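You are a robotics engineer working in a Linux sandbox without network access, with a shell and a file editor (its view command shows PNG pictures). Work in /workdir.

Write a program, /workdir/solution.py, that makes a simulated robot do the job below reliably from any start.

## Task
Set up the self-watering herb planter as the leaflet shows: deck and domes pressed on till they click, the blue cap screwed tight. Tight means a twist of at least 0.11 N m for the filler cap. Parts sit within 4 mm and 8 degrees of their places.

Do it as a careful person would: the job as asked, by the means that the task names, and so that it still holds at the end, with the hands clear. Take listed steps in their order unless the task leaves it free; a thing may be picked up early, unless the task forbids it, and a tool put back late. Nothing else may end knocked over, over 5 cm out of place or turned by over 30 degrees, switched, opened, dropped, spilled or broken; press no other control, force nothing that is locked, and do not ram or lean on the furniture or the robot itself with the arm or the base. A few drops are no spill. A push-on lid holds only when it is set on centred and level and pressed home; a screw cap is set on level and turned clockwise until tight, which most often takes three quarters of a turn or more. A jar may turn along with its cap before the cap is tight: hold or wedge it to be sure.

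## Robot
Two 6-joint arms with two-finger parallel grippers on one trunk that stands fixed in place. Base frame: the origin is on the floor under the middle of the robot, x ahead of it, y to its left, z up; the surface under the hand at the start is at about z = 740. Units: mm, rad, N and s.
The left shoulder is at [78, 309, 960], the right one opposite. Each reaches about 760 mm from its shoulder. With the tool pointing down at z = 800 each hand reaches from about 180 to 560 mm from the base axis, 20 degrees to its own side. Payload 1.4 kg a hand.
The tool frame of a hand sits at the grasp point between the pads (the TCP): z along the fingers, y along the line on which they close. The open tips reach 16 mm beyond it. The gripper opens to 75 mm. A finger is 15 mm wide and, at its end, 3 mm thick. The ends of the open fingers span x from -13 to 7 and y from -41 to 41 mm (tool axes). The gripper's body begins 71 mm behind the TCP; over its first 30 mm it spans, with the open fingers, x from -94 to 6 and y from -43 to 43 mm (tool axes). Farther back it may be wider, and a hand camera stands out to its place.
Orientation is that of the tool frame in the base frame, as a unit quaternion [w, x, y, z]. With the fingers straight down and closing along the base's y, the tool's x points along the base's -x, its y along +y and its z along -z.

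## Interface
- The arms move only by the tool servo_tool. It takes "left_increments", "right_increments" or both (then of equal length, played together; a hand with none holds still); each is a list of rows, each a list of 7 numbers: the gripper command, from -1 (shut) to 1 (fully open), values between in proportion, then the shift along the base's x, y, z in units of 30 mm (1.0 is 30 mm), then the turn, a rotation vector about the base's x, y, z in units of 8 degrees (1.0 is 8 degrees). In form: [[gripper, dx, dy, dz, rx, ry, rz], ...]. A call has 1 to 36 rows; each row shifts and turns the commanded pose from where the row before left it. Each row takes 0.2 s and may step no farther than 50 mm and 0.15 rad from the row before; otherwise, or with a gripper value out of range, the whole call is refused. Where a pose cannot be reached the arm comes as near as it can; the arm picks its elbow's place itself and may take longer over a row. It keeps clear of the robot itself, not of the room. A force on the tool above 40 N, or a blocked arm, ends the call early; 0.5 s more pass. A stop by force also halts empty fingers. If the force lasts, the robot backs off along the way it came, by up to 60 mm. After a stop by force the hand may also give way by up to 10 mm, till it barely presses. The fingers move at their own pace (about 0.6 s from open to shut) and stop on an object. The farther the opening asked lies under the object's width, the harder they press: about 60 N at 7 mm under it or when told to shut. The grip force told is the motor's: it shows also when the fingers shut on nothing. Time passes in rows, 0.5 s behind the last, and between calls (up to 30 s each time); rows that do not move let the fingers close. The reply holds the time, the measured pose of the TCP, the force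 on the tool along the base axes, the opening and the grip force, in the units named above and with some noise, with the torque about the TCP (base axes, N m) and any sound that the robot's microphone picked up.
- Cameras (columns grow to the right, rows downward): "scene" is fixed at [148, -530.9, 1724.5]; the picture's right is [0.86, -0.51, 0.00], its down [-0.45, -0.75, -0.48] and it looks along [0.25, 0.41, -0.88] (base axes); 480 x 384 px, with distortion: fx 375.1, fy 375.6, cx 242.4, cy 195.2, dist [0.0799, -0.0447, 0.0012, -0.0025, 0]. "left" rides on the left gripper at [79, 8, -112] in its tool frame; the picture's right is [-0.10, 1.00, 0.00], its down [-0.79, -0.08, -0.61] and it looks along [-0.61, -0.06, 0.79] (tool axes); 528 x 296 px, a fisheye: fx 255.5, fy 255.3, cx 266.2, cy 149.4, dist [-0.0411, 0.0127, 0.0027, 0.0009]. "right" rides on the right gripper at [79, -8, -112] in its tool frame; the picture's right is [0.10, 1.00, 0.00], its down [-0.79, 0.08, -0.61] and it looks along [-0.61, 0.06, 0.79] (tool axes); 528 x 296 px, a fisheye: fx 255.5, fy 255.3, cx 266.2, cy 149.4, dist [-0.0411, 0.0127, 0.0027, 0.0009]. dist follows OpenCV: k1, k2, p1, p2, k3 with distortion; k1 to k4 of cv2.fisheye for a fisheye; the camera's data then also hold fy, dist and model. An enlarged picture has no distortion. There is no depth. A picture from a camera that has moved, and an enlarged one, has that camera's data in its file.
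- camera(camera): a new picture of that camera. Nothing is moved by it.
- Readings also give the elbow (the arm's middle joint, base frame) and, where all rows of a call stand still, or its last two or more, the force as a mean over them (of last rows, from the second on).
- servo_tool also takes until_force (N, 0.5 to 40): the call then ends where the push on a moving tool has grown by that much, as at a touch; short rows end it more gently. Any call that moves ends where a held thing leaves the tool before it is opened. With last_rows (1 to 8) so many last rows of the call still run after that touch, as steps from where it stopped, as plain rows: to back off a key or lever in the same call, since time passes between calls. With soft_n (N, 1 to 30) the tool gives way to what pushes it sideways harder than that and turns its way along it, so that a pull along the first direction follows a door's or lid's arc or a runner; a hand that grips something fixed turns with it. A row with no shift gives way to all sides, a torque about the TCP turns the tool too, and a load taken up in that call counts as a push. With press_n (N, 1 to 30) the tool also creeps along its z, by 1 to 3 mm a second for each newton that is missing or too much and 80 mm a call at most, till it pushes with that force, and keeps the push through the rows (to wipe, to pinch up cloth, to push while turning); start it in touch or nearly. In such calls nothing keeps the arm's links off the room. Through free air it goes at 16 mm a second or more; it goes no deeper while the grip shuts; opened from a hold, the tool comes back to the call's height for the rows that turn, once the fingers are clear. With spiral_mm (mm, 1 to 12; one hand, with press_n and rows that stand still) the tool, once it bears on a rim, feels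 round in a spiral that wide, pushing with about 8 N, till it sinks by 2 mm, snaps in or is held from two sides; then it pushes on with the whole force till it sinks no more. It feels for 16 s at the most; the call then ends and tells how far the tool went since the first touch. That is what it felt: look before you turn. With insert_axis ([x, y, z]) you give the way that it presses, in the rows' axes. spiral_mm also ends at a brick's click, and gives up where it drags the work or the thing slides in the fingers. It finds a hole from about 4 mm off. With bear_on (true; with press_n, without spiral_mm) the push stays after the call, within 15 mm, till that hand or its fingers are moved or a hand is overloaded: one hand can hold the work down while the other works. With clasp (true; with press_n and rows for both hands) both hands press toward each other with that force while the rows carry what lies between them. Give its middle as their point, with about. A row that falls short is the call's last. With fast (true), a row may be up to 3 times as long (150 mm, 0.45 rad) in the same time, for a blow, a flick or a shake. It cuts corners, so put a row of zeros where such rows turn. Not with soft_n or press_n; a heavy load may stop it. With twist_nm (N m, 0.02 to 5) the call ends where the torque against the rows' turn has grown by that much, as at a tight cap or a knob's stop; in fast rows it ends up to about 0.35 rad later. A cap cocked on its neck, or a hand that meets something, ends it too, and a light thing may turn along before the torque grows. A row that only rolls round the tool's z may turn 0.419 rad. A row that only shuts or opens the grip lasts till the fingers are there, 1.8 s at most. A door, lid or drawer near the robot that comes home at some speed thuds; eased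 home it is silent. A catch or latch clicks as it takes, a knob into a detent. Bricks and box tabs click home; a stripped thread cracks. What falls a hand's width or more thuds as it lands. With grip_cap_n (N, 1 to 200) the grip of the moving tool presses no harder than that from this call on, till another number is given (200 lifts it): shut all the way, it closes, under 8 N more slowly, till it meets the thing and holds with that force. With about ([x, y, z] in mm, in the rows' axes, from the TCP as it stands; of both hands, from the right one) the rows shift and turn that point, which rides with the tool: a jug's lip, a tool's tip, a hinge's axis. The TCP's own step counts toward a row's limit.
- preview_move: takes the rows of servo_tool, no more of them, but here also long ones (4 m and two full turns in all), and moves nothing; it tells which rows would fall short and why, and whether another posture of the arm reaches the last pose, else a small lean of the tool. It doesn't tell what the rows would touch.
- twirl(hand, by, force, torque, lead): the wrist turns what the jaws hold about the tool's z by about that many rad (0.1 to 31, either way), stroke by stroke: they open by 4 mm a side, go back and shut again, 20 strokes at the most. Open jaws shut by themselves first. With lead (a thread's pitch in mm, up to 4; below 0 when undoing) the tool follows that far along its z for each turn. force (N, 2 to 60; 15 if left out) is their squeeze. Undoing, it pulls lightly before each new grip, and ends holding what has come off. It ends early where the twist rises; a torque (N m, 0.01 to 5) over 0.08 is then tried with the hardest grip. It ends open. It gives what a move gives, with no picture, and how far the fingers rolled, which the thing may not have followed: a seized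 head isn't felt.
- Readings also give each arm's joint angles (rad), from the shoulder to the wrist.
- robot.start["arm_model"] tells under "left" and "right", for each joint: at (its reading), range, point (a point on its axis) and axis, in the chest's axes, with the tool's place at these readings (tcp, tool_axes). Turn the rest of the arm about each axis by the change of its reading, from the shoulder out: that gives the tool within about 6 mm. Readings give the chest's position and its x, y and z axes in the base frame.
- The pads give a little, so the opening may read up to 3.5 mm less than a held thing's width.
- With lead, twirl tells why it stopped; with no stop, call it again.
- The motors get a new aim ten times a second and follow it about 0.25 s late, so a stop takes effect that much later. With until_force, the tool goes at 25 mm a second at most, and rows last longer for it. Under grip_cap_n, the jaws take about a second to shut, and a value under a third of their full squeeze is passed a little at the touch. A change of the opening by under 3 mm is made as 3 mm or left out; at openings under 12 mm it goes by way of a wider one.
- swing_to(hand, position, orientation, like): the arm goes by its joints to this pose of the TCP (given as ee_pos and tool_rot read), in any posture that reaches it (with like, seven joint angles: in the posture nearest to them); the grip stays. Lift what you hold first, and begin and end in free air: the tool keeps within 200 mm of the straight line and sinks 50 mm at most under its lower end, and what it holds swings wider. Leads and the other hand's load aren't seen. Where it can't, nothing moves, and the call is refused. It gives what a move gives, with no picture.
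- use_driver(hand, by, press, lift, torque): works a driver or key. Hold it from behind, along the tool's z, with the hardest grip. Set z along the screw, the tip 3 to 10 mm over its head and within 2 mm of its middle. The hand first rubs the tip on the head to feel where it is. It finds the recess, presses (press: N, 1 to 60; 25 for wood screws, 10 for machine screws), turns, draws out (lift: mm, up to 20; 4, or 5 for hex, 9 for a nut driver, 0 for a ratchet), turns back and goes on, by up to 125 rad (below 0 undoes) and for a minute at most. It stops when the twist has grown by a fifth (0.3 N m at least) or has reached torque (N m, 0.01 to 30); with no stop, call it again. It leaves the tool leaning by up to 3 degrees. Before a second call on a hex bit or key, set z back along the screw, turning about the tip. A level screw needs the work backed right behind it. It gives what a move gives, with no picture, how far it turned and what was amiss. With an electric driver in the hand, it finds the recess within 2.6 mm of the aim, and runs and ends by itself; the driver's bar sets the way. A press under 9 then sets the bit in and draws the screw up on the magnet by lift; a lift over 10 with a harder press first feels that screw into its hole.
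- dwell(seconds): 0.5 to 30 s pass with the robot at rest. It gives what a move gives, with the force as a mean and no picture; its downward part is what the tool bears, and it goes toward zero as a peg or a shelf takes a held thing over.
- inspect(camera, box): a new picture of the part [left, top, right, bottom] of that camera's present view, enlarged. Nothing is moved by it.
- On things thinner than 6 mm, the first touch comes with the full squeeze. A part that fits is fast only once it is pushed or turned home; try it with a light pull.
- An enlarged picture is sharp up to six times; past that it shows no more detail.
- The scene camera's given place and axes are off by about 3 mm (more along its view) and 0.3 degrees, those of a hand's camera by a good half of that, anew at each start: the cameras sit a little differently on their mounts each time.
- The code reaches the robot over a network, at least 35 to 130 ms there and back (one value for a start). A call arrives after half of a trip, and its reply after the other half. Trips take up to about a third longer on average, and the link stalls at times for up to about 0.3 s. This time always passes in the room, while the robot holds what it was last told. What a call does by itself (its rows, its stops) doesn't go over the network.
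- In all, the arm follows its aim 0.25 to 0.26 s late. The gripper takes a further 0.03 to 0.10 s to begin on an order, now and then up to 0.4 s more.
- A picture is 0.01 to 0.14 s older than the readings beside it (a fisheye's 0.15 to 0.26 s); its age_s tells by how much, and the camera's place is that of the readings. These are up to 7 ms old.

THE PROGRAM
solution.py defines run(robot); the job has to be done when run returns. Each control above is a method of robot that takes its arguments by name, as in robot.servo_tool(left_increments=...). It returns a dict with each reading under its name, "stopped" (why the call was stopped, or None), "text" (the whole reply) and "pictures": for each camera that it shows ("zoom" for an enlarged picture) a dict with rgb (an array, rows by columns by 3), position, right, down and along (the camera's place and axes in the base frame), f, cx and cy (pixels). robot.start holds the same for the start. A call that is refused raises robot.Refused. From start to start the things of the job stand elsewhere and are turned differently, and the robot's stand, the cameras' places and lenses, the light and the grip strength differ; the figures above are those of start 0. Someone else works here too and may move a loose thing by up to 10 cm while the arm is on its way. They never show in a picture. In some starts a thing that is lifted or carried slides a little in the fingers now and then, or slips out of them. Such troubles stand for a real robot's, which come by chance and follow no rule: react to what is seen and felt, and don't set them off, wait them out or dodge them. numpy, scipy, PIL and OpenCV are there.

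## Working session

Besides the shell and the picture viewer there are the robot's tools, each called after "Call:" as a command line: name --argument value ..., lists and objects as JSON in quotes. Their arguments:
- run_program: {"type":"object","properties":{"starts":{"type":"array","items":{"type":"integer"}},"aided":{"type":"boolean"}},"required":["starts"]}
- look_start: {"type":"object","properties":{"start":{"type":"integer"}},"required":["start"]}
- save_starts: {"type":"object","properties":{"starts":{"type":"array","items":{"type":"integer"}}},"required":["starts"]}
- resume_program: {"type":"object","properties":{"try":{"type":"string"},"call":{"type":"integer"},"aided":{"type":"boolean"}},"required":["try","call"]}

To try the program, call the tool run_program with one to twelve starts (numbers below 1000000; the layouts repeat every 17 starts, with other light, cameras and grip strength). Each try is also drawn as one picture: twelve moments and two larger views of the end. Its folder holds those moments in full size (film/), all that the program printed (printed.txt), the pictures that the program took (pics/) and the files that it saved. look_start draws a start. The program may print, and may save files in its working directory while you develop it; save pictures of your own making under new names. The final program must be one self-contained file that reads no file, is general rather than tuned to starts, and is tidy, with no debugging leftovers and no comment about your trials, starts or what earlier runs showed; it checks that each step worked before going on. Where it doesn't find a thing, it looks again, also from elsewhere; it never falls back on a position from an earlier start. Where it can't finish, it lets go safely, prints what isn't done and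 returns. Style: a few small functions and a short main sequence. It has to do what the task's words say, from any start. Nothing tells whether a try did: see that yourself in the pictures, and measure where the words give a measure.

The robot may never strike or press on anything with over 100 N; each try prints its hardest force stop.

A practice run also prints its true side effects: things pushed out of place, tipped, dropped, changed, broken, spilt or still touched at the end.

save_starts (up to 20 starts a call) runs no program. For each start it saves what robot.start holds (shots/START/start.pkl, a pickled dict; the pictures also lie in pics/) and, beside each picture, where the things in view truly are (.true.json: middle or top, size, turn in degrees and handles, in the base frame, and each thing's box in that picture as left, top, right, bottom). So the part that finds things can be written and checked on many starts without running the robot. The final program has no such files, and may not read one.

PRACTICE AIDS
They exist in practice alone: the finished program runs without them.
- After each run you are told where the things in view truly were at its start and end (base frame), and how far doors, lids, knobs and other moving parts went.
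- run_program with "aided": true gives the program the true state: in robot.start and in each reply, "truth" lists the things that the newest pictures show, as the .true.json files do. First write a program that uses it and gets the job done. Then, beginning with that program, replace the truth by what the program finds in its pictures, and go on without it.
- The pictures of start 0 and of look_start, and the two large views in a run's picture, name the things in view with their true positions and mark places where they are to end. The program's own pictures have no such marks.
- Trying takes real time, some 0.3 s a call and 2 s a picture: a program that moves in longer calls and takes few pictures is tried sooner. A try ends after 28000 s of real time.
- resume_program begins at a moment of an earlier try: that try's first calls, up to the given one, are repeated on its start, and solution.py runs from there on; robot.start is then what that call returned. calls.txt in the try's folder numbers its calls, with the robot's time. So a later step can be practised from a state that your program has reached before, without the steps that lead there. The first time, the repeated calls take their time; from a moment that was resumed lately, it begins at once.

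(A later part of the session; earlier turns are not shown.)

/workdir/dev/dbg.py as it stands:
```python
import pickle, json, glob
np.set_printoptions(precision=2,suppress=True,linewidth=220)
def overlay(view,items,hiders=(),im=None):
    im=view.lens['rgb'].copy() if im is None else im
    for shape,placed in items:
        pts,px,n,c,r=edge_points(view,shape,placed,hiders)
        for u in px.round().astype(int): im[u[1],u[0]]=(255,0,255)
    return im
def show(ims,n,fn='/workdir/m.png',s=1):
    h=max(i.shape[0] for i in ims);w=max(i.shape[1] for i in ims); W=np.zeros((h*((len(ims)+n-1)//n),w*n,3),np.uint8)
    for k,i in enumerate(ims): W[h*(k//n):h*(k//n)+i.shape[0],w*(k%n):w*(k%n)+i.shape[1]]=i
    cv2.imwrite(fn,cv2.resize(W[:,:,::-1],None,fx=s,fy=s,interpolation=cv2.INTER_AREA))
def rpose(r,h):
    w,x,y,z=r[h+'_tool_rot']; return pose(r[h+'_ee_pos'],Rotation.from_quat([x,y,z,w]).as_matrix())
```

```bash
cd /workdir && cat src/g_plan.py src/h_bench.py
```

```text
# ---------------------------------------------------------------- keeping clear

class Thing:
    """Something at a pose on another thing, in a hand (on an arm) or in the room (on nothing)."""

    def __init__(self, kind, local, on=None, mouth=0.0):
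        self.kind, self.local, self.on, self.mouth = kind, local, on, mouth
        self.fitted = False

    @property
    def place(self):
        return self.local if self.on is None else self.on.place @ self.local

    @place.setter
    def place(self, frame):
        self.local = frame if self.on is None else inv(self.on.place) @ frame

    @property
    def root(self):
        """The lowest of the things that this one rests on."""
        return self.on.root if isinstance(self.on, Thing) else self

    def hand_to(self, other):
        frame, self.on = self.place, other
        self.place = frame


def post(top, radius, x=0.0, y=0.0):
    return x, y, top, 0, 0, radius, 0


def crate(top, a, b, x=0.0, y=0.0, slope=0.0):
    return x, y, top, a, b, 0, slope


# Each thing as upright blocks that the hand has to keep off.
BLOCKS = {
    "room": [crate(0, 2000, 2000), crate(120, 166, 600), crate(600, 100, 80)],
    "leaflet": [crate(140, 212, 72, 0, 72, 1.88)],
    "rack": [crate(RACK_Z, 45, 22), crate(RACK_Z + 14, 11, 8)],
    "trough": [crate(RIM, 150, 1.5, 0, 58.5), crate(RIM, 150, 1.5, 0, -58.5), crate(RIM, 1.5, 60, 148.5),
               crate(RIM, 1.5, 60, -148.5), crate(FLOOR, 150, 60), post(28, 14, *FLOAT_XY),
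               *(post(20, 9.5, x, CUP_Y) for x in CUP_X)],
    "deck": [crate(DECK_TOP, 150, 60), crate(34, 35, 4, *FIN_XY), post(24, 13, *NECK_XY),
             *(crate(26, 10.4, 6.9, x, SLOT_Y) for x in CUP_X)],
    "wick": [post(40, 5)], "float": [post(17, 9), post(82, 3)], "cup": [post(31, 25), post(43, 20)],
    "pellet": [post(47, 16)], "dome": [post(45, 24)], "cap": [post(15, 16)],
    **{name: [crate(44, 18, 2.5)] for name in MARKERS},
}


def blocks_of(things):
    return np.array([(*apply(thing.place, block[:3]), yaw_of(thing.place), *block[3:])
                     for thing in things for block in BLOCKS[thing.kind]], np.float32)


def clearances(points, blocks):
    """Distances from points to each block."""
    x, y, z, yaw, a, b, radius, slope = blocks.T
    dx, dy, dz = (points[..., k, None].astype(np.float32) - middle for k, middle in enumerate((x, y, z)))
    along, across = dx * np.cos(yaw) + dy * np.sin(yaw), dy * np.cos(yaw) - dx * np.sin(yaw)
    side = np.sqrt(np.maximum(np.abs(along) - a, 0) ** 2 + np.maximum(np.abs(across) - b, 0) ** 2) - radius
    above = (dz - slope * np.clip(across, -b, b)) / np.hypot(1, slope)
    return np.sqrt(np.maximum(side, 0) ** 2 + np.maximum(above, 0) ** 2)


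@cache
def hand_balls(opening):
    """The hand as balls (x, y, z, radius) in the tool's axes."""
    balls = [(86, -9, -121, 13), (86, 9, -121, 13), (55, 0, -130, 6), (25, 0, -135, 6)]
    balls += [(-44, 0, z, 40) for z in (-140, -190, -240)]
    balls += [(x, y, z, 6) for x in np.linspace(-88, 0, 6) for y in np.linspace(-44, 44, 6) for z in (-68, -100)
              if z > -70 or abs(y) > 40 or x in (0, -88)]
    heights, backs, thicknesses = np.array(FINGER[::-1]).T
    for z in np.linspace(16, -62, 11):
        back, thick = np.interp(z, heights, backs), np.interp(z, heights, thicknesses)
        section = [(x, thick) for x in np.linspace(back, 6.5, int(2.8 - back / 11))] + [(back, 0), (6.5, 0)]
        balls += [(x, side * (opening / 2 + y), z, 0) for x, y in section for side in (1, -1)]
    balls = np.array(balls, float)
    balls[:, 3] += 0.03 * norm(balls[:, :3] - (0, 0, 16), axis=1)
    return balls


def part_balls(kind, local=np.eye(4)):
    points = SHAPES[kind].points[::len(SHAPES[kind].points) // 40 + 1]
    if kind == "deck":
        points = np.array([(x, y, 0) for x in np.linspace(-150, 150, 21) for y in np.linspace(-60, 60, 9)])
    return np.c_[apply(local, points), np.zeros(len(points))]


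def room_for(frames, balls, blocks):
    """For each pose of a set of balls their least distance to each block that is near."""
    points = balls[:, :3] @ np.swapaxes(frames[..., :3, :3], -1, -2) + frames[..., None, :3, 3]
    reach = norm(balls[:, :3], axis=1).max() + 40
    near = clearances(frames[..., :3, 3].reshape(-1, 3), blocks).min(0) < reach
    return (clearances(points, blocks[near | (np.arange(len(blocks)) == 0)]) - balls[:, 3, None].astype(np.float32)).min(-2)


def way_to(arm, goal, balls, blocks):
    """Joint angles, and speeds for them, of a way to a pose that stays well clear of all blocks."""
    def legs(tool):
        rise = max(TABLE + 135 - apply(tool, balls[:, :3])[:, 2].min(), 0)
        outward = (tool[:3, 3] - arm.base[:3, 3]) * (1, 1, 0)
        shifts = [UP * height + outward / norm(outward) * reach for height in (0, rise / 2, rise, rise + 50)
                  for reach in (0, -40, 40, -80, -130, 90)]
        found = [(norm(shift), arm.line(pose(shift) @ tool, start=tool)) for shift in shifts]
        return [(length, leg) for length, leg in found if np.isfinite(leg).all() and leg[-1, 2] > min(leg[0, 2], 0.9) - 0.01]

    start, last = arm.joints, arm.solve(goal)
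    if np.isnan(last).any():
        raise Trouble(f"the {arm.side} arm does not reach")
    outs, ins = legs(arm.place) or [(0, start[None])], legs(goal)
    best = (-np.inf,)
    for _, out, back in sorted(((a + b, out, back) for a, out in outs for b, back in ins), key=lambda way: way[0])[:250]:
        middle = np.linspace(out[-1], back[-1], int(np.abs(out[-1] - back[-1]).max() / 0.07) + 2)
        path = np.vstack([start, out[1::2], middle, back[-2::-2], last])
        tools = arm.forward(path)
        room = room_for(tools, balls, blocks).min(-1)
        gone = np.r_[0, np.cumsum(norm(np.diff(tools[:, :3, 3], axis=0), axis=1))]
        wanted = np.minimum(np.minimum(room[0] + 0.2 * gone, room[-1] + 0.2 * (gone[-1] - gone)), 28)
        spare = min((room - 0.85 * wanted).min(), 0)
        best = max(best, (spare, path, np.clip(room * 1.2, 14, 40)), key=lambda way: way[0])
        if spare == 0:
            break
    trace("way", best[0])  # DEV
    return best[1], best[2]


# ---------------------------------------------------------------- choosing grasps

LIFT = 18.0
TILTS = rad(np.array([-45, -30, -15, 0, 10, 20, 28, 35, 41, 47, 52, 57, 62]))
# Where the fingers may take a part: x, y, height of their tips, heading, and the part's width there.
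HANDLES = {
    "wick": [(0, 0, 21, 0, 10), (0, 0, 29, 0, 10)], "float": [(0, 0, 56, 0, 6)], "cup": [(0, 0, 33, 0, 40)],
    "pellet": [(0, 0, 31, 0, 32), (0, 0, 38, 0, 32)], "dome": [(0, 0, 16, 0, 48), (0, 0, 26, 0, 48)],
    "cap": [(0, 0, 3.5, 0, 32), (0, 0, 8, 0, 32)], "button": [(0, 0, 0, 0, 0)],
    "deck": [(CUP_X[1], SLOT_Y, 15, 90, 20.8), (*FIN_XY, 16, -90, 70), (*FIN_XY, 16, 0, 8), (*FIN_XY, 16, 180, 8)],
    **{name: [(0, 0, 26, 90, 36), (0, 0, 26, -90, 36), (0, 0, 28, 0, 5), (0, 0, 28, 180, 5)] for name in MARKERS},
}


class Grasp:
    """The pose of an arm's tool in the axes of the part that it takes."""

    def __init__(self, arm, kind, handle, tilt):
        x, y, height, heading, self.width = handle
        self.arm, self.tilt, slant = arm, tilt, np.sin(tilt)
        self.short = height > HANDLES[kind][0][2] + 3
        self.blind = kind == "deck" and heading % 180 == 0
        tips = tool_pose((x, y, height + (6.75 - 5 * abs(slant)) * abs(slant)), rad(heading), tilt)
        self.hold = tips @ pose((0.5 - 5 * slant, 0, -16))

    def backed(self, tools, share=1.0):
        """Where the hand waits and looks before it goes to the tool poses; steeply above them where room is short."""
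        back, up = (5, 35) if self.short else (40, 20)
        return raised(tools @ pose((0, 0, -back * share)), up * share)

    def strain(self, places, mouth, spare, blocks):
        """What speaks against the grasp with the part at each of the places: reach, slant, things in the way."""
        tools = places @ self.hold
        stages = np.array([raised(tools, mouth + LIFT), tools, *(self.backed(raised(tools, mouth), u) for u in (0.5, 1))])
        joints = self.arm.solve(stages)
        limits = np.minimum(joints - LOW, HIGH - joints).min(0)
        bend = joints[..., 2].min(0) - 0.24
        cost = 1.5 * (1 - np.cos(self.tilt)) + 0.3 * self.short + 2 * np.maximum(1.05 - bend, 0) ** 2
        cost += 15 * (np.maximum(0.22 - limits, 0) ** 2).sum(1) + joints[1, :, 4:] ** 2 @ (0.2, 0.03)
        fine = (bend > 0.3) & (limits > 0.04).all(1)
        if fine.any():
            room = room_for(stages[1:, fine], hand_balls(min(self.width + spare, OPEN)), blocks).min(0)
            cost[fine] += (np.maximum(1 - room / 14, 0) ** 2).sum(1) + 4 * np.maximum(2 - room, 0).sum(1)
        return np.where(fine, cost, np.inf)


def all_grasps(arms, kind):
    return [Grasp(arm, kind, handle, tilt) for arm in arms for handle in HANDLES[kind] for tilt in TILTS]


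def spins(kind):
    """The turns about its own axis that make no difference to a part."""
    return spin(2, rad(np.arange(0, 360, 10 if kind == "button" or SHAPES[kind].round else 360)))


def best_turns(grasps, spot, blocks, taking):
    """For each grasp the least strain at a spot, and the turn of the part that has it."""
    turns = spins(spot.kind)
    costs = np.array([grasp.strain(spot.place @ turns, spot.mouth, 20 if taking else 8, blocks) for grasp in grasps])
    return costs.min(1), turns[costs.argmin(1)]


def next_move(arms, thing, goal, rests, blocks):
    """The first of the cheapest series of moves that brings a thing to its goal, by way of rests if need be.

    Gives the grasp and the spot to go to; both the thing's and the spot's axes are turned to suit the grasp."""
    grasps = all_grasps(arms, thing.kind)
    spots = [thing, goal]
    options = [best_turns(grasps, spot, blocks, spot is thing) for spot in spots]
    options[1][0][[grasp.blind for grasp in grasps]] = np.inf
    if (options[0][0] + options[1][0]).min() > options[0][0].min() + options[1][0].min() + 1.2:
        spots += rests
        options += [best_turns(grasps, spot, blocks, True) for spot in rests]
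    costs = np.array([option[0] for option in options])
    moves = (costs[:, None] + costs).min(2) + 1.0
    to_go = np.where(np.arange(len(spots)) == 1, 0, np.inf)
    for _ in range(3):
        to_go[2:] = np.minimum(to_go, (moves + to_go).min(1))[2:]
    k = (moves[0] + to_go).argmin()
    trace("plan", thing.kind, moves[0, k] + to_go[k], k)  # DEV
    if moves[0, k] + to_go[k] > 30:
        raise Trouble(f"no way to bring the {thing.kind} to its place")
    chosen = (costs[0] + costs[k]).argmin()
    for n in (0, k):
        spots[n].local = spots[n].local @ options[n][1][chosen]
    return grasps[chosen], spots[k]


# ---------------------------------------------------------------- the bench

COUNTS = {"wick": 3, "float": 1, "cup": 3, "pellet": 3, "dome": 3, "cap": 1, **dict.fromkeys(MARKERS, 1)}
# Places to look from and to wait at, as Arm.around takes them.
LOOKOUTS = ((35, 330, 990, 0, 10), (40, 340, 940, 0, -22), (35, 440, 900, 0, 0), (28, 510, 910, 45, 25),
            (48, 510, 915, -45, 30), (40, 430, 900, -15, 42), (60, 430, 920, -65, 5), (10, 420, 900, 60, 10),
            (-5, 490, 920, 0, 22), (-5, 330, 930, 0, 0), (-5, 340, 930, 0, -25), (-35, 400, 930, 0, 10))
PARKED = (-35, 290, 1000)
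ROUGHLY, NEARLY = (15, 15, 6, 0.03, 0.03, 0.05), (4, 4, 3, 0.015, 0.015, 0.02)


def levelled(frame, height):
    return pose((*frame[:2, 3], height), yaw=yaw_of(frame))


class Bench:
    """The arms and all that is known of the table."""

    def __init__(self, robot):
        self.robot, self.arms = robot, [Arm(robot, side) for side in HANDS]
        self.things = [Thing("room", pose((0, 0, TABLE)))]
        self.trough = self.deck = self.wood = self.active = self.deck_home = None
        self.views, self.chance = [], np.random.default_rng(0)

    def loose(self, kind):
        return [thing for thing in self.things if thing.kind == kind and not thing.fitted]

    def fitted(self, kind):
        return [thing for thing in self.things if thing.kind == kind and thing.fitted]

    def held(self, arm):
        return [thing for thing in self.things if thing.on is arm]

    def blocks(self, *but):
        return blocks_of([thing for thing in self.things if thing.on not in self.arms and thing not in but])

    def travel(self, arm, goal):
        """Takes a hand through free air to a pose; the other one first gets out of the way."""
        if self.active not in (arm, None):
            self.park(self.active)
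        self.active = arm
        balls = np.vstack([hand_balls(round(max(arm.opening, arm.opening_asked)))]
                          + [part_balls(thing.kind, thing.local) for thing in self.held(arm)])
        for _ in range(3):
            if arm.follow(*way_to(arm, goal, balls, self.blocks())):
                return
        raise Trouble(f"the {arm.side} arm was stopped on its way")

    def park(self, arm):
        self.travel(arm, arm.around(*PARKED))
        self.active = None

    def look(self, arm, at=None):
        """A picture from a hand's camera, enlarged around some points if any are given."""
        if at is None:
            view = View(self.robot.camera(camera=arm.side)["pictures"][arm.side], self.wood)
            self.wood = view.wood
        else:
            pixels = project(arm.lens, apply(inv(arm.camera), at))
            half = np.clip(np.ptp(pixels, axis=0).max() / 2 + 14, 45, 140)
            size = np.array(arm.lens["rgb"].shape[1::-1])
            middle = np.clip((pixels.min(0) + pixels.max(0)) / 2, half, size - half)
            box = np.r_[middle - half, middle + half].round().astype(int).tolist()
            view = View(self.robot.inspect(camera=arm.side, box=box)["pictures"]["zoom"], self.wood, True)
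        view.camera, view.hiders = arm.camera, own_fingers(arm.mount, arm.opening)
        return view

    def look_at(self, arm, thing, *more):
        """A picture that is enlarged around a part and some more points, unless the part is large."""
        shape = SHAPES[thing.kind]
        return self.look(arm, np.vstack([apply(thing.place, shape.points), *more]) if shape.radius < 100 else None)

    def sight(self, views, thing, doubt, span=10.0, slide=0.0, least=0.5):
        """Corrects a thing's pose by pictures from one place; tells whether it was there."""
        camera, is_planter = views[0].camera, thing is self.trough and self.deck.on is thing
        hiders = views[0].hiders + [
            (solid, inv(camera) @ other.place) for other in self.things
            if other.kind in SHAPES and other is not thing and not (is_planter and other is self.deck)
            and norm(other.place[:3, 3] - thing.place[:3, 3]) < SHAPES[other.kind].radius + SHAPES[thing.kind].radius + 110
            for solid in SHAPES[other.kind].covers]
        shape = SHAPES["planter" if is_planter else thing.kind]
        guess = inv(camera) @ thing.place
        seen, share, _ = best_fit(views, shape, [guess], doubt, hiders, span, slide)
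        trace("sighted", views, "planter" if is_planter else thing.kind, guess, seen, share, hiders, doubt, span, slide)  # DEV
        if share > least:
            thing.place = camera @ seen
        return share > least

    def look_round(self, scatter):
        """Looks at the table from many places with each hand, never twice from quite the same."""
        looks = []
        for arm in self.arms:
            arm.opening_asked = OPEN
            for lookout in LOOKOUTS:
                goal = arm.around(*(lookout + scatter * self.chance.uniform((-8, -25, 0, -15, -8), (8, 0, 40, 15, 8))))
                if np.isfinite(arm.solve(goal)).all():
                    self.travel(arm, goal)
                    looks.append((arm, arm.reading - arm.slack, self.look(arm)))
                    trace("view", arm.side, arm.reading, arm.slack, arm.seen_mount, looks[-1][2].lens)  # DEV
        return looks

    def survey(self):
        """Finds trough, deck and leaflet, and on the way learns how far the arms' readings are off."""
        looks = []
        for arm in self.arms:
            self.park(arm)
        for attempt in range(3):
            looks += self.look_round(attempt)
            for arm in self.arms:
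                arm.seen_mount = find_mount([view for by, _, view in looks if by is arm], arm.seen_mount)
            places = find_oblongs(self.arms, looks)
            if len(places) == 2:
                break
        else:
            raise Trouble("trough or deck is nowhere to be seen")
        for arm, joints, view in looks:
            view.camera = arm.forward(joints + arm.offsets) @ arm.mount
        self.views = [view for _, _, view in looks]
        self.trough, self.deck = Thing("trough", places["trough"]), Thing("deck", places["deck"])
        self.deck_home = places["deck"]
        self.things += [self.trough, self.deck, Thing("leaflet", find_leaflet(self.views))]
        self.take_stock()
        self.things += [Thing("rack", raised(marker.place, -RACK_Z)) for kind in MARKERS for marker in self.loose(kind)]

    def take_stock(self):
        """Lists the loose parts that the latest pictures show."""
        free = table_top(self.views) & (clearances(at_height(GRID, 1), blocks_of(
            [thing for thing in self.things if thing.kind in ("trough", "deck", "leaflet")])).min(-1) > 3)
        self.things = [thing for thing in self.things if thing.kind not in COUNTS or thing.fitted]
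        found = [(score, kind, place) for kind in COUNTS
                 for place, score in peaks(sum(evidence(view, kind) for view in self.views) * free, 2 * BULK[kind][3] + 8)]
        for score, kind, place in sorted(found, key=lambda item: -item[0]):
            taken = any(norm(thing.place[:2, 3] - place) < BULK[thing.kind][2] + BULK[kind][2]
                        for thing in self.things if thing.kind in COUNTS)
            if not taken and sum(thing.kind == kind for thing in self.things) < COUNTS[kind]:
                self.things.append(Thing(kind, pose((*place, TABLE))))
                trace("stock", kind, place, score)  # DEV
        markers = [thing for kind in MARKERS for thing in self.loose(kind)]
        row = max((a.place[:2, 3] - b.place[:2, 3] for a in markers for b in markers), key=lambda way: -way[1], default=None)
        for marker in markers:
            marker.place = pose(marker.place[:3, 3] + UP * RACK_Z, yaw=np.arctan2(row[1], row[0]) if row.any() else -np.pi / 2)
            marker.mouth = 14.0

    def search(self):
        self.views = [view for _, _, view in self.look_round(1)]
        self.take_stock()
```

```bash
cd /workdir && cat src/i_handle.py src/z_main.py dev/trace.py dev/lg.py dev/sh.py dev/sim.py
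```

```text
# ---------------------------------------------------------------- taking and putting

SQUEEZE = {"deck": 200}
# How far above its seat a part that is caught loosely at first begins to fit closely.
SNUG = {"deck": 9.0, "dome": 12.0}
HELD, SLID = (0.7, 0.7, 1.5, 0.02, 0.02, 0.015), (5, 5, 9, 0.15, 0.15, 0.05)


def spot_part(bench, arm, thing):
    """Finds a part that should be before the hand; tells whether it is where it was thought to be."""
    expected, view = thing.place, bench.look(arm)
    if thing.on is not None:
        bench.sight([view], thing.root, ROUGHLY, 14, 30)
    found = bench.sight([view], thing, ROUGHLY, 12, 35)
    if not found and thing.kind in BULK:
        near = norm(GRID - expected[:2, 3], axis=-1) < 130
        for place, _ in peaks(evidence(view, thing.kind) * near, 20)[:3]:
            thing.place = pose((*place, expected[2, 3]), yaw=yaw_of(expected))
            others = [other for other in bench.loose(thing.kind) if other is not thing]
            if all(norm(other.place[:2, 3] - place) > 18 for other in others) and bench.sight([view], thing, ROUGHLY, 10):
                found = True
                break
    if not found:
        trace("say", "lost", thing.kind, expected[:3, 3])  # DEV
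        thing.place = expected
        bench.search()
        return False
    if norm(thing.place[:2, 3] - expected[:2, 3]) > 18:
        trace("say", "moved", thing.kind, expected[:3, 3], thing.place[:3, 3])  # DEV
        thing.place = levelled(thing.place, expected[2, 3])
        return False
    bench.sight([bench.look_at(arm, thing)], thing, NEARLY, 4)
    trace("say", "spot", thing.kind, gap(expected, thing.place) * (1, 1, 1, 57, 57, 57))  # DEV
    return True


def take(bench, thing, grasp):
    """Picks up a part; tells whether that worked."""
    arm = grasp.arm
    arm.opening_asked = min(grasp.width + 20, OPEN)
    bench.travel(arm, grasp.backed(raised(thing.place @ grasp.hold, thing.mouth)))
    if not spot_part(bench, arm, thing):
        return False
    for attempt in range(3):
        goal = thing.place @ grasp.hold
        arm.glide(grasp.backed(goal, 0.35), goal)
        bench.sight([bench.look_at(arm, thing)], thing, NEARLY, 6, 12)
        miss = (inv(arm.place) @ thing.place @ grasp.hold)[:3, 3]
        trace("say", "  at", attempt, miss)  # DEV
        if abs(miss[2]) < 3 and norm(miss[:2]) < 5:
            break
    if norm(miss[:2]) > 1.2:
        arm.trim(arm.place[:3, 3], apply(arm.place, miss), arm.place[:3, 2])
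    arm.grip(0, SQUEEZE.get(thing.kind, 20))
    trace("say", "  grip", arm.opening, arm.reply[arm.side + "_gripper_force"], (inv(arm.place) @ thing.place @ grasp.hold)[:3, 3])  # DEV
    if not -4.5 < arm.opening - grasp.width < 3:
        let_go(arm, grasp)
        return False
    thing.hand_to(arm)
    thing.local[1, 3] -= (thing.local @ grasp.hold)[1, 3]
    arm.glide(raised(arm.place, thing.mouth + LIFT), free=False)
    return True


def let_go(arm, grasp, mouth=0.0):
    arm.relax()
    arm.grip(max(arm.opening, grasp.width) + 9)
    arm.glide(grasp.backed(raised(arm.place, mouth), 0.3), grasp.backed(raised(arm.place, mouth)))


def see_both(bench, arm, thing, spot, first=False):
    """Looks at the held part and at what it is to go onto."""
    if arm.opening < 2:
        raise Dropped
    wide = bench.look(arm)
    close = [] if thing.kind == "deck" else [bench.look_at(arm, thing, raised(spot.place, spot.mouth)[:3, 3])]
    if not bench.sight(close or [wide], thing, HELD, 4, least=0.7):
        if not bench.sight(close or [wide], thing, SLID, 12, 25):
            trace("say", "  held not seen")  # DEV
    if spot.on is not None:
        if first:
            spot.root.place = levelled(spot.root.place, TABLE)
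            bench.sight([wide], spot.root, ROUGHLY, 14, 35)
        if not bench.sight([wide] + close, spot.root, NEARLY, 6):
            trace("say", "  base not seen")  # DEV
        if spot.on is not spot.root and not first:
            bench.sight(close, spot.on, (1.5, 1.5, 1, 0.01, 0.01, 0.01), 3)


def put(bench, thing, grasp, spot):
    """Sets the held part down on a spot, or into it, trying anew where it catches on an edge."""
    arm, snug = grasp.arm, min(SNUG.get(thing.kind, 99), spot.mouth)

    def over(height):
        return raised(spot.place, height) @ inv(thing.local)

    bench.travel(arm, grasp.backed(over(spot.mouth), 0.8))
    see_both(bench, arm, thing, spot, True)
    trace("say", "  held", gap(inv(grasp.hold), thing.local) * (1, 1, 1, 57, 57, 57))  # DEV
    height = spot.mouth
    for beyond in (0, 0, 2, -2, 0, 3.5, -3.5, 0):
        arm.glide(over(height + 12), over(height + 6), speed=9)
        see_both(bench, arm, thing, spot)
        trace("say", "  over", offset(spot, thing), np.degrees(lean(spot.place, thing.place)))  # DEV
        if height > snug:
            arm.trim(thing.place[:3, 3], spot.place[:3, 3], UP)
            height = snug
            arm.glide(over(height + 5), speed=5, free=False)
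            see_both(bench, arm, thing, spot)
            trace("say", "  near", offset(spot, thing), np.degrees(lean(spot.place, thing.place)))  # DEV
        away = (thing.place[:3, 3] - arm.camera[:3, 3]) * (1, 1, 0)
        arm.dip(thing.place[:3, 3], raised(spot.place, height)[:3, 3] + beyond * away / norm(away), over(-1), 3.0)
        trace("say", "  down", offset(spot, thing), np.degrees(lean(spot.place, thing.place)))  # DEV
        if snug < spot.mouth:
            arm.relax()
            see_both(bench, arm, thing, spot)
            trace("say", "  seen", offset(spot, thing), np.degrees(lean(spot.place, thing.place)))  # DEV
        if not snug or offset(spot, thing)[2] < 0.5 * snug:
            break
        height = spot.mouth if offset(spot, thing)[2] > snug + 5 else snug
    thing.on, thing.local, thing.mouth = spot.on, spot.local, spot.mouth
    let_go(arm, grasp)
    bench.sight([bench.look_at(arm, thing)], thing, NEARLY, 6, 12)
    trace("say", "  left", offset(spot, thing), np.degrees(lean(spot.place, thing.place)))  # DEV
    thing.local = spot.local


def offset(spot, thing):
    return (inv(spot.place) @ thing.place)[:3, 3]


def press(bench, position, on):
    """Pushes down with the shut fingers at a place on the planter; tells whether it clicked."""
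    button = Thing("button", pose(np.add(position, (0, 0, 6))), bench.trough)
    grasps = all_grasps(bench.arms, "button")
    costs, turns = best_turns(grasps, button, bench.blocks(), False)
    grasp, button.local = grasps[costs.argmin()], button.local @ turns[costs.argmin()]
    arm = grasp.arm
    trace("say", "== press", position, arm.side, round(np.degrees(grasp.tilt)), costs.min())  # DEV
    arm.opening_asked = 0
    bench.travel(arm, grasp.backed(button.place @ grasp.hold, 0.6))
    bench.sight([bench.look(arm)], bench.trough, ROUGHLY, 14, 35)
    arm.glide(button.place @ grasp.hold, speed=9)
    arm.dip(apply(arm.place @ inv(grasp.hold), (0, 0, 0)), button.place[:3, 3] - 6 * UP, raised(button.place @ grasp.hold, -10), 2.0)
    bench.sight([bench.look(arm)], bench.trough, NEARLY, 6)  # DEV
    trace("say", "  touch", (inv(button.place) @ arm.place @ inv(grasp.hold))[:3, 3])  # DEV
    clicked = arm.bear((10, 17, 24, 31, 36))
    arm.glide(grasp.backed(arm.place, 0.6), free=False)
    bench.sight([bench.look(arm)], bench.trough, NEARLY, 6)  # DEV
    return clicked


def bring(bench, kind, goal):
    """Brings a part of that kind to its goal, setting it down on the way where one grasp will not do."""
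    thing = None
    for _ in range(10):
        if thing not in bench.things:
            if not bench.loose(kind):
                bench.search()
                continue
            thing = min(bench.loose(kind), key=lambda other: norm(other.place[:2, 3] - goal.place[:2, 3]))
        grasp, spot = next_move(bench.arms, thing, goal, rests_for(bench, thing), bench.blocks(thing))
        trace("say", "==", kind, thing.place[:3, 3], grasp.arm.side, round(np.degrees(grasp.tilt)), grasp.width, "to", spot.place[:3, 3], TR[-1][2])  # DEV
        try:
            if take(bench, thing, grasp):
                put(bench, thing, grasp, spot)
                if spot is goal:
                    return thing
        except Dropped:
            trace("say", "DROPPED")  # DEV
            bench.things.remove(thing)
            bench.search()
    raise Trouble(f"the {kind} would not go to its place")


def rests_for(bench, thing):
    """Where a part may be set down for a new grasp."""
    kind, home = thing.kind, bench.deck_home
    if kind == "deck":
        spots = [Thing(kind, pose((x, y, 0)) @ home @ pose(yaw=rad(angle + end)))
                 for x in (0, 25) for y in (0, 40) for angle in (-24, -12, 0, 12, 24) for end in (0, 180)]
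    elif kind in MARKERS:
        spots = [Thing(kind, pose((x, SLOT_Y, TOP), yaw=end), bench.trough, 14.0) for x in CUP_X for end in (0, np.pi)]
        spots += [Thing(kind, pose((*NECK_XY, TOP - 12), yaw=rad(angle)), bench.trough, 24.0) for angle in range(0, 360, 20)]
    elif bench.deck.fitted:
        spots = [Thing(kind, home @ pose((x, y, 0))) for x in (-120, -60, 0, 60, 120) for y in (-30, 30)]
    else:
        spots = [Thing(kind, pose((x, y, DECK_TOP)), bench.deck)
                 for x, y in ((-65, -22), (5, -22), (75, -15), (78, 30), (-65, 38), (-133, 30), (-133, -25))]
    others = blocks_of([other for other in bench.things if other is not thing and other.kind != "room"
                        and (other.kind not in ("trough", "deck") or kind == "deck")])
    return [spot for spot in spots if room_for(spot.place[None], part_balls(kind), others).min() > 8]


# ---------------------------------------------------------------- the job

def fit(bench, kind, position, mouth, on=None):
    on = on or bench.trough
    thing = bring(bench, kind, Thing(kind, pose(position), on, mouth))
    thing.fitted = True
    return thing


def set_wicks(bench):
    for x in CUP_X:
        fit(bench, "wick", (x, CUP_Y, FLOOR), 14)


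def set_float(bench):
    fit(bench, "float", (*FLOAT_XY, FLOOR), 22)


def set_deck(bench):
    fit(bench, "deck", (0, 0, DECK_Z), 23)


def press_deck(bench):
    press(bench, (5, 0, TOP), bench.deck)


def set_cups(bench):
    for x in CUP_X:
        fit(bench, "cup", (x, CUP_Y, TOP - 28), 28)


def set_pellets(bench):
    for cup in bench.fitted("cup"):
        fit(bench, "pellet", (0, 0, 16), 27, cup).local = pose((0, 0, 5))


def set_domes(bench):
    for cup in bench.fitted("cup"):
        dome = fit(bench, "dome", (0, 0, 31), 21, cup)
        press(bench, apply(cup.local, (0, 0, 31 + 45)), dome)


def set_markers(bench):
    rack = bench.loose(MARKERS[0])[0].place[:3, 3]
    for kind, x in sorted(zip(MARKERS, CUP_X), key=lambda slot: -norm(apply(bench.trough.place, (slot[1], 0, 0)) - rack)):
        fit(bench, kind, (x, SLOT_Y, TOP), 14)


def set_cap(bench):
    fit(bench, "cap", (*NECK_XY, TOP + 3), 9)


STEPS = {"finding the parts": Bench.survey, "wicks": set_wicks, "float": set_float, "deck": set_deck, "press": press_deck, "cups": set_cups,
         "pellets": set_pellets, "domes": set_domes, "markers": set_markers, "cap": set_cap}


def run(robot):
    bench, to_do = Bench(robot), list(STEPS)
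    bench, to_do = resumed(robot, bench, to_do)  # DEV
    try:
        while to_do:
            snap(bench, to_do)  # DEV
            STEPS[to_do[0]](bench)
            to_do.pop(0)
        bench.park(bench.active)
    except Trouble as trouble:
        print(f"Not done: {', '.join(to_do)} ({trouble}).")
    finally:  # DEV
        dump()  # DEV
import pickle, time as _t
np.set_printoptions(precision=1,suppress=True,linewidth=220)
TR=[]; PICS=[]; LOG=[]
def plog(*a): LOG.append(' '.join(map(str,a)))
def trace(tag,*a):
    if tag=='sent':
        arm=a[0]; x=[l for l in arm.reply['text'].split('\n') if not l.startswith(('left_','right_','chest','time','right joints','left joints','stops so far'))]
        if x: plog('   >',arm.side,' | '.join(x)[:260])
        TR.append((tag,arm.side,arm.reply['time'],arm.reading.copy(),arm.reply.get('truth')))
    elif tag=='follow':
        arm,path,way,free=a; TR.append((tag,arm.side,path,way,free,arm.joints,arm.bias.copy(),arm.friction.copy()))
    elif tag=='sighted':
        views,kind,guess,seen,share,hiders,doubt,span,slide=a
        names={id(so):(k,i) for k,sh in SHAPES.items() for i,so in enumerate(sh.covers)}; names.update({id(so):('f',i) for i,so in enumerate(FINGER_PIECES+[PALM])})
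        for v in views:
            if not hasattr(v,'n'): v.n=len(PICS); PICS.append((dict(v.lens,rgb=cv2.imencode('.png',v.lens['rgb'])[1]),v.wood,v.camera))
        TR.append((tag,[v.n for v in views],kind,guess,seen,share,[(names[id(so)],f) for so,f in hiders],doubt,span,slide))
        plog(f'      ~{views[0].n} {kind} {share:.2f}',gap(np.eye(4),inv(guess)@seen)*(1,1,1,57,57,57))
    else: TR.append((tag,*a))
    if tag=='way' and a[0]<-1: plog('   way',round(float(a[0]),1))
    if tag=='stock': plog('   stock',a[0],a[1],round(float(a[2]),1))
    if tag=='say': plog(*[np.round(x,2) if isinstance(x,(float,np.floating)) else x for x in a])
class Counting:
    def __init__(s,r,n=0): s.r=r; s.n=n; s.start=r.start; s.Refused=r.Refused; s.t=r.start['time']
    def __getattr__(s,k):
        f=getattr(s.r,k)
        def g(**a):
            s.n+=1; x=f(**a); s.t=x.get('time',s.t); return x
        return g
def resumed(robot,bench,to_do):
    n=0
    if 'STATE' in globals():
        import base64,zlib; st=pickle.loads(zlib.decompress(base64.b64decode(STATE))); n=st['n']; to_do=[k for k in STEPS if k in st['to_do'] or k not in st['all']]; bench=unfreeze(st,bench)
    if 'STOP' in globals(): to_do=to_do[:to_do.index(STOP)+1]
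    bench.robot=Counting(robot,n)
    for a in bench.arms: a.robot=bench.robot
    return bench,to_do
def unfreeze(st,bench):
    for a,d in zip(bench.arms,st['arms']): a.__dict__.update(d)
    T=[Thing(d['kind'],d['local']) for d in st['things']]; A=T+bench.arms
    for t,d in zip(T,st['things']): t.__dict__.update(d); t.on=None if d['on'] is None else A[d['on']]
    bench.things=T; bench.__dict__.update(st['plain'])
    for k,i in st['refs'].items(): setattr(bench,k,A[i])
    return bench
def snap(bench,to_do):
    A=bench.things+bench.arms; ix=lambda o:None if o is None else [i for i,x in enumerate(A) if x is o][0]
    st=dict(n=bench.robot.n,to_do=list(STEPS)[list(STEPS).index(to_do[0]):],all=list(STEPS),arms=[{k:v for k,v in a.__dict__.items() if k not in('robot','lens','reply','heard')} for a in bench.arms],things=[dict(t.__dict__,on=ix(t.on)) for t in bench.things],
        refs={k:ix(v) for k,v in bench.__dict__.items() if isinstance(v,(Thing,Arm))},plain={k:v for k,v in bench.__dict__.items() if isinstance(v,(np.ndarray,float,int))})
    pickle.dump(st,open(f"snap_{to_do[0].split()[0]}.pkl",'wb')); plog('#####',to_do[0],'call',bench.robot.n,'t',round(bench.robot.t),'cpu',round(_t.process_time())); dump(False)
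def dump(all=True):
    open('log.txt','w').write('\n'.join(LOG)+'\n')
    if all: dump_()
def dump_(): pickle.dump(TR,open('trace.pkl','wb')); pickle.dump(PICS,open('pics.pkl','wb'))
# compact log; usage: lg.py run start from to
import sys,re
L=open(f'/workdir/runs/{sys.argv[1]}_start{sys.argv[2]}/log.txt').read().split('\n'); on=len(sys.argv)<4; o=''
def nums(s): return ','.join('%.0f'%float(x) for x in re.findall(r'-?\d+\.?\d*',s)).replace('-0','0')
for l in L:
    if l.startswith('#####'):
        if len(sys.argv)>3 and l[6:].startswith(sys.argv[3]): on=True
        if len(sys.argv)>4 and l[6:].startswith(sys.argv[4]): break
    if not on or l.startswith(('   stock','#####')): continue
    m=re.match(r'\s+~(\d+) (\w+) (\S+)',l)
    if m:
        n=m[1]
        if float(m[3])<.6: o+=f' ~{m[1]}{m[2][:2]}{m[3][1:]}'
        continue
    if l.startswith('=='):
        print(o); m=re.match(r'== (\w+) (\[.*?\]|\(.*?\)) (\w+) (\S+) (\S+)(?: to (\[.*?\]) (\S+))?',l); o=f'{m[1]}@{nums(m[2])} {m[3][0].upper()}{m[4]}'+(f' w{m[5]} >{nums(m[6])} c{m[7]}' if m[6] else ''); continue
    w=l.split()
    if not w or w[0]=='spot': continue
    if w[0] in('over','near','down','seen','left','touch'): o+=f' {w[0][0].upper()}{"#"+n if w[0] in "left" else ""}({nums(l[l.index("["):])})'
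    elif w[0]=='at': o+=f' a({nums(l[l.index("["):])})'
    elif w[0]=='grip': o+=f' g{w[1]}'
    elif w[0]=='held' and '[' in l: o+=f' h#{n}({nums(l[l.index("["):])})'
    elif w[0]=='bear': o+=f' b{w[1]}'
    elif w[0]=='>': o+=' <'+l[5:].replace('left ','').replace('right ','')[:48]+'>'
    else: o+=' {'+l.strip()[:60]+'}'
print(o)
# usage: sh.py run start cols size n n n ...
exec(open('/workdir/dev/off.py').read())
run,s,cols,size,*ns=sys.argv[1:]; S=sights(run,s); ims=[]; size=int(size)
for n in map(int,ns):
    L=[o for o in S if o.n==n]; v=L[0].views[0]; k=size/v.size[1]; im=cv2.resize(v.lens['rgb'],None,fx=k,fy=k,interpolation=cv2.INTER_AREA if k<1 else cv2.INTER_CUBIC)
    for o in {o.kind:o for o in L}.values():
        for u in ((edge_points(v,SHAPES[o.kind],o.seen,o.hiders,7/k)[1]+.5)*k).astype(int): im[u[1],u[0]]=(255,0,255) if o.kind!='wick' else (0,0,255)
    ims.append(im[::-1,::-1])
rows=[np.hstack(ims[i:i+int(cols)]) for i in range(0,len(ims),int(cols))]; show(rows,1)
# smoke test with an ideal arm and no vision; usage: sim.py layouts...
exec(open('/workdir/dev/off.py').read()); exec(open('/workdir/src/z_main.py').read())
import time,os,traceback; os.chdir('/tmp')
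class Fake:
    class Refused(Exception): pass
    def __init__(s): s.start=FR.start; s.t=0; s.arms={}; s.calls=0
    def servo_tool(s,**k):
        side='left' if 'left_increments' in k else 'right'; a=s.arms[side]; rows=k[side+'_increments']; s.t+=.2*len(rows)+.6; s.calls+=1
        assert 1<=len(rows)<=36 and np.isfinite(rows).all()
        for r in rows:
            a.T=pose(a.T[:3,3]+np.array(r[1:4])*30,turn(np.array(r[4:])*rad(8))@a.T[:3,:3]); c=solve_joints(a.base,a.T)
            if np.isnan(c).any() or (c<LOW-.1).any() or (c>HIGH+.1).any(): plog('   !! command out of reach',c)
            else: a.q=np.clip(a.q,c-FRICTION,c+FRICTION)
        return s.reply(side,rows[-1][0])
    def reply(s,side,g):
        a=s.arms[side]; q=a.q*(a.inward,1,1,1,a.inward,a.inward)+(0,0,0,0,np.pi/2,0)
        return {side+'_joint angles':np.insert(q,2,0),side+'_ee_pos':a.as_read(a.q)[:3,3],side+'_opening':max((g+1)*37.5,s.width),side+'_gripper_force':0,side+'_ft_force':0,side+'_moment':np.zeros(3),'text':'click' if s.click else '','stopped':None,'time':s.t}
_take,_bear=take,Arm.bear
def take(b,t,g): R.width=g.width-1; return _take(b,t,g)
def bear(a,f): 
    q=a.q; R.click=True; x=_bear(a,f[-1:]); R.click=False; a.q=q; a.T=a.aim=a.as_read(q); a.reading=q; return x
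Arm.bear=bear
class V: pass
def look(b,arm,at=None): v=V(); v.camera=arm.camera; R.pics+=1; return v
Bench.look=look; Bench.sight=lambda *a,**k:True
def survey(b):
    for a in b.arms: b.park(a)
    T=[Thing(k,p) for k,p in truth(S)]; X=pickle.load(open('/workdir/dev/extra.pkl','rb')).get(S%17,[]) if os.path.exists('/workdir/dev/extra.pkl') else []
    for k,p in X+[('dome',(330,520)),('dome',(560,470)),('dome',(430,620)),('cap',(620,-300)),('wick',(400,-400)),('cup',(300,400)),('pellet',(450,450))]:
        if sum(t.kind==k for t in T)<COUNTS.get(k,0) and all(norm(t.place[:2,3]-p)>25 for t in T): T.append(Thing(k,pose((*p,TABLE))))
    d={t.kind:t for t in T}; b.trough,b.deck=d['trough'],d['deck']; b.deck_home=b.deck.place
    for m in MARKERS: d[m].mouth=14.; T.append(Thing('rack',raised(d[m].place,-8)))
    b.things+=T; b.free=np.ones(GRID.shape[:2],bool)
STEPS[list(STEPS)[0]]=survey
for S in map(int,sys.argv[1:]):
    R=Fake(); R.width=0; R.click=False; R.pics=0; LOG.clear(); TR.clear(); t0=time.time()
    _init=Arm.__init__
    def init(a,r,side): _init(a,r,side); a.T=a.aim; a.q=a.reading; R.arms[side]=a
    Arm.__init__=init
    try: run(R)
    except Exception: traceback.print_exc()
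    Arm.__init__=_init
    o=''
    for l in LOG:
        if l.startswith('=='):
            m=re.match(r'== (\w+) .*(left|right) (-?\d+) (\S+)(?: to .* (\S+))?',l); c=float(m[5] or m[4]); o+=f' {m[1][:2]}{m[2][0].upper()}{m[3]}'+(f'({c:.1f})' if c>3 else '')
        if l.startswith(('   way','   !!')): o+=' '+l.strip()[:12]
    print(S,o,'| t',round(R.t),'calls',R.calls,'pics',R.pics,'cpu',round(time.time()-t0),flush=True)
```

```bash
cd /workdir && ls runs | tail -8; ls runs/015_start3; python dev/lg.py 015 3 | cut -c1-420; cat dev/off.py
```

```text
013_start0
013_start11
013_start3
014_start0
015_start0
015_start11
015_start3
015_start5
calls.txt
film
film.png
log.txt
pics
pics.pkl
printed.txt
snap_cap.pkl
snap_cups.pkl
snap_deck.pkl
snap_domes.pkl
snap_finding.pkl
snap_float.pkl
snap_markers.pkl
snap_pellets.pkl
snap_press.pkl
snap_wicks.pkl
solution.py
trace.pkl

wick@508,-156,740 R28 w10 >505,-79,746 c1.97 a(0,-2,1) g8.8 h#4(0,0,1,0,-1,0) O(0,0,20,0) D(1,0,-2,0) L#7(1,1,0,0)
wick@420,-168,740 R20 w10 >510,-10,746 c1.65 a(-1,0,-2) g8.8 h#12(-1,0,-2,0,-1,0) O(2,1,22,1) D(0,-1,-2,0) L#15(1,-1,0,0)
wick@268,-204,740 L28 w10 >514,61,747 c1.64 a(0,0,1) g8.8 h#20(0,1,0,0,-1,1) O(-1,-1,19,0) D(0,0,-2,0) L#23(1,0,0,0)
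float@428,-240,740 L47 w6 >557,129,747 c2.17 a(1,-1,-1) g5.1 h#28(-1,1,-1,0,0,0) O(-1,0,24,1) D(1,0,-4,0) L#31(2,0,0,0)
deck@361,47,740 L0 w20.8 >361,47,740 c5.36 a(2,1,-1) g20.9 h#35(-1,0,-1,0,0,0) O(-1,-1,4,0) D(0,1,0,1) L#37(2,1,0,0)
deck@361,47,740 L-15 w8 >361,47,740 c4.34 a(0,-2,0) g7.7 {way -11.3} h#41(0,0,1,0,1,0) O(0,0,2,0) D(0,-1,0,1) L#43(-2,-2,0,0)
deck@361,47,740 L20 w70 >521,22,798 c2.14 a(-1,0,-1) g69.7 h#47(0,0,-2,0,-1,0) O(1,4,25,1) N(2,3,10,1) D(2,3,1,0) S(-1,1,4,0) L#51(-4,0,3,0)
press@5,0,68 L28 T(-1,-2,-6) b10 <heard: snap> b17 b24 <stopped in row 4 (hand): the arm was blocked (ha> b31
cup@420,256,740 L35 w40 >506,-79,783 c2.21 a(-5,-1,-9) a(-8,-1,-6) a(-4,-1,-3) g45.1
cup@418,255,742 L35 w40 >506,-79,783 c2.21 a(4,1,-4) a(-1,1,-1) g38.9 h#65(-3,1,2,-1,-1,0) O(0,-2,38,0) D(1,-1,-2,0) L#68(2,-1,1,1)
cup@664,264,740 L35 w40 >511,-9,782 c2.24 a(3,0,1) g38.9 h#73(0,1,4,0,-1,2) O(2,3,35,0) D(1,0,-2,0) L#76(2,1,1,1)
cup@632,380,740 L35 w40 >516,61,783 c2.09 a(0,-3,-1) g38.5 ~80cu.52 h#81(0,1,4,0,1,-1) O(-2,1,32,1) D(0,-1,-2,1) L#84(2,-1,1,0)
pellet@284,336,740 L35 w32 >505,-78,799 c2.39 a(-5,2,-9) a(-3,3,-5) a(-2,2,-2) g30.8 h#91(1,2,-7,-2,1,2) O(0,-13,42,1) D(3,-3,-1,1) L#94(3,-4,-12,0)
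pellet@352,468,740 L28 w32 >511,-8,799 c2.07 a(-4,-1,-6) a(-3,-2,-4) a(-5,-1,-3) g30.4 h#101(0,1,-4,0,0,0) O(2,-6,37,0) D(3,-2,-3,0) L#104(-3,-3,-7,1)
pellet@740,492,740 L62 w32 >516,61,798 c3.49 a(7,0,1) a(2,1,0) g30.1 h#110(-2,1,1,-1,-1,0) O(1,-1,32,1) D(-4,-1,-11,1) ~113pe.52 L#113(0,-2,2,0)
dome@532,284,740 L35 w48 >505,-78,814 c1.87 a(7,2,-4) a(2,-3,-1) g46.9 h#119(0,1,0,0,2,0) O(4,0,32,0) N(2,-2,17,2) D(1,0,-1,0) ~124cu.35 S(0,2,2,2) L#126(2,2,0,0)
press@-101,8,116 R20 T(0,0,-5) b10 <heard: snap> b17 b24 <stopped in row 6 (hand): the arm was blocked (ha> b31
dome@388,376,740 L28 w48 >511,-9,814 c1.67 a(-2,-1,-6) a(-1,-2,-2) g46.9 <stopped in row 7 (hand): the held thing the tool> {DROPPED}
dome@384,388,740 L28 w48 >511,-9,814 c1.67 a(0,0,-3) g47.5 h#138(1,1,-2,0,1,0) O(0,3,28,1) N(0,1,18,0) D(0,-1,-2,0) S(1,0,-1,1) L#145(1,0,0,0)
press@-30,8,117 R28 T(0,-1,-6) b10 <heard: snap> b17 <stopped in row 6 (hand): the arm was blocked (ha> b24
dome@452,488,740 L28 w48 >517,61,814 c1.62 a(0,-1,-1) g47.3 h#153(1,1,-1,0,1,0) O(-2,1,25,1) N(0,1,18,0) D(1,-1,-2,0) S(2,0,-1,1) L#160(1,0,0,0)
press@40,8,116 L28 T(2,-1,-5) b10 <heard: snap> b17 b24 <stopped in row 5 (hand): the arm was blocked (ha> b31
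mint@556,-288,748 R-30 w5 >558,-83,811 c6.49 a(9,-5,-10) a(6,-2,-11) a(5,-1,-10) g4.4 h#170(-5,3,-24,-3,-7,-2) O(-1,8,3,3) D(1,9,-4,3) ~173mi.00 L#173(0,0,0,0)
mint@556,-85,814 L47 w36 >567,54,814 c3.21 a(-10,4,0) a(-3,1,0) g35.4 h#179(-1,0,-1,0,2,0) O(-1,-2,20,1) D(0,-2,-2,1) L#182(0,-3,1,0)
thyme@548,-220,748 R52 w36 >508,133,799 c7.38 ~183th.56 ~184th.24 ~185th.43 a(-17,1,-3) ~186th.44 a(-10,-4,-1) ~187th.42 a(-5,1,0) g33.9 ~188th.30 h#189(5,0,-12,6,4,6) O(0,3,36,1) D(-2,-1,-2,0) L#192(-4,12,-2,0)
thyme@508,132,799 L20 w5 >508,132,799 c4.62 ~194th.27 ~195th.20 a(-1,-1,-4) ~196th.42 a(-3,4,-3) ~197th.26 a(-2,1,-3) g4.4 h#199(0,1,-6,0,0,0) O(-2,-2,27,2) D(-2,2,-2,1) L#202(1,1,-2,1)
thyme@506,133,800 L41 w36 >562,-12,812 c2.15 a(-6,-2,-3) a(-5,0,-2) a(-5,1,-2) g35.4 h#209(-2,0,-5,0,0,0) O(0,6,15,2) D(1,0,1,0) L#212(0,-2,0,0)
basil@568,-356,748 R-30 w5 >557,-83,811 c2.42 ~213ba.00 ~213ba.47 {lost basil [ 568. -356.  748.]}
basil@504,-352,748 R-30 w5 >557,-83,811 c2.15 ~214ba.46 ~214ba.45 {lost basil [ 504. -352.  748.]}
basil@508,-352,748 R-30 w5 >557,-83,811 c2.16 ~216ba.28 ~217ba.23 a(4,1,-2) g4.4 h#219(-4,1,-3,-2,-4,0) O(2,8,16,2) D(2,13,-8,3) ~222ba.35 L#222(0,0,0,0)
cap@368,-364,740 R47 w32 >507,132,817 c3.62 ~225ca.54 a(-11,7,-5) ~226ca.56 a(-10,4,-4) ~227ca.57 a(-11,-1,-2) g0.0
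cap@349,-349,748 R52 w32 >507,132,817 c3.31 ~230ca.39 a(-4,-7,-1) a(-1,-5,2) a(-4,-4,0) g0.9
cap@359,-353,746 R52 w32 >507,132,817 c3.4 ~235ca.34 a(-3,-8,-1) a(0,-6,2) a(-3,-3,-2) g0.0
cap@363,-352,746 R52 w32 >507,132,817 c3.37 ~240ca.29 a(-2,-9,0) ~241ca.30 a(-2,-6,0) ~242ca.34 a(-3,-5,-1) g0.0
cap@368,-353,750 R52 w32 >507,132,817 c3.21 {moved cap [ 368.  -353.3  750.1] [ 370.8 -375.9  748.7]}
cap@371,-376,750 R52 w32 >507,132,817 c3.18 ~246ca.35 a(-1,-6,-2) ~247ca.35 a(-3,-4,-2) ~248ca.08 a(-5,-2,-1) g0.4
cap@368,-357,751 R52 w32 >507,132,817 c3.2 ~251ca.42 a(-2,-8,-1) a(1,-6,2) a(-2,-5,-2) g0.0
cap@372,-355,746 R52 w32 >507,132,817 c3.37 {moved cap [ 371.5 -355.   745.7] [ 379.8 -378.7  748.4]}
cap@380,-379,746 R52 w32 >507,132,817 c3.34 ~257ca.58 a(-5,5,9) ~258ca.57 a(-6,2,0) ~259ca.54 a(-5,1,0) g33.7 h#261(1,0,-4,1,0,0) O(-2,-3,15,3) D(3,2,7,2) O(2,3,10,1) D(1,1,7,0) O(-2,2,9,2) D(2,3,6,1) O(1,-1,11,1) D(-4,3,3,1) L#270(-7,1,9,1)
import sys,re,ast
for f in sorted(__import__('glob').glob('/workdir/src/[a-y]*.py')): exec(compile(open(f).read(),f,'exec'))
exec(open('/workdir/dev/trace.py').read()); exec(open('/workdir/dev/dbg.py').read())
class FR:
    start=pickle.load(open('/workdir/shots/0/start.pkl','rb'))
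KIND={'planter trough':'trough','planter deck':'deck','clay wick':'wick','plant cup':'cup','peat pellet':'pellet','seed dome':'dome','level float':'float','basil marker':'basil','mint marker':'mint','thyme marker':'thyme','filler cap':'cap'}
def truth(s):
    t=json.load(open(f'/workdir/shots/{s%17}/pics/000_scene.true.json'))['things']
    return [(KIND[x['name']],pose((*x['centre'][:2],x['foot_top_z'][0]),yaw=rad(x['yaw']))) for x in t]
def views(run,s):
    arms={h:Arm(FR,h) for h in HANDS}; out=[]; wood=None
    for t in pickle.load(open(f'/workdir/runs/{run}_start{s}/trace.pkl','rb')):
        if t[0]=='view':
            a=arms[t[1]]; a.mount=t[4]; v=View(t[5],wood); wood=v.wood; out.append((a,t[2]-t[3],v))
    return list(arms.values()),out
S11=(0,19,3,22,7,26,10,28,32)
def caled(s,run='011'):
    arms,L=views(run,s); P,C=pickle.load(open(f'/tmp/cal{s}.pkl','rb'))
    for a,c in zip(arms,C): a.offsets,a.mount,a.true_base=c
    for a,q,v in L: v.camera=a.forward(q+a.offsets)@a.mount; v.hiders=own_fingers(a.mount,OPEN)
    return arms,[v for a,q,v in L],P
def sights(run,s):
    P=pickle.load(open(f'/workdir/runs/{run}_start{s}/pics.pkl','rb')); out=[]; V={}
    def view(n):
        if n not in V:
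            l,w,c=P[n]; V[n]=View(dict(l,rgb=cv2.imdecode(l['rgb'],1)),w,True); V[n].camera=c; V[n].n=n
        return V[n]
    class S:
        views=property(lambda self:[view(n) for n in self.ns])
        hiders=property(lambda self:[((FINGER_PIECES+[PALM] if k=='f' else SHAPES[k].covers)[i],f) for (k,i),f in self.h])
    for t in pickle.load(open(f'/workdir/runs/{run}_start{s}/trace.pkl','rb')):
        if t[0]=='sighted':
            o=S(); _,o.ns,o.kind,o.guess,o.seen,o.share,o.h,o.doubt,o.span,o.slide=t; o.n=o.ns[0]; out.append(o)
    return out
```

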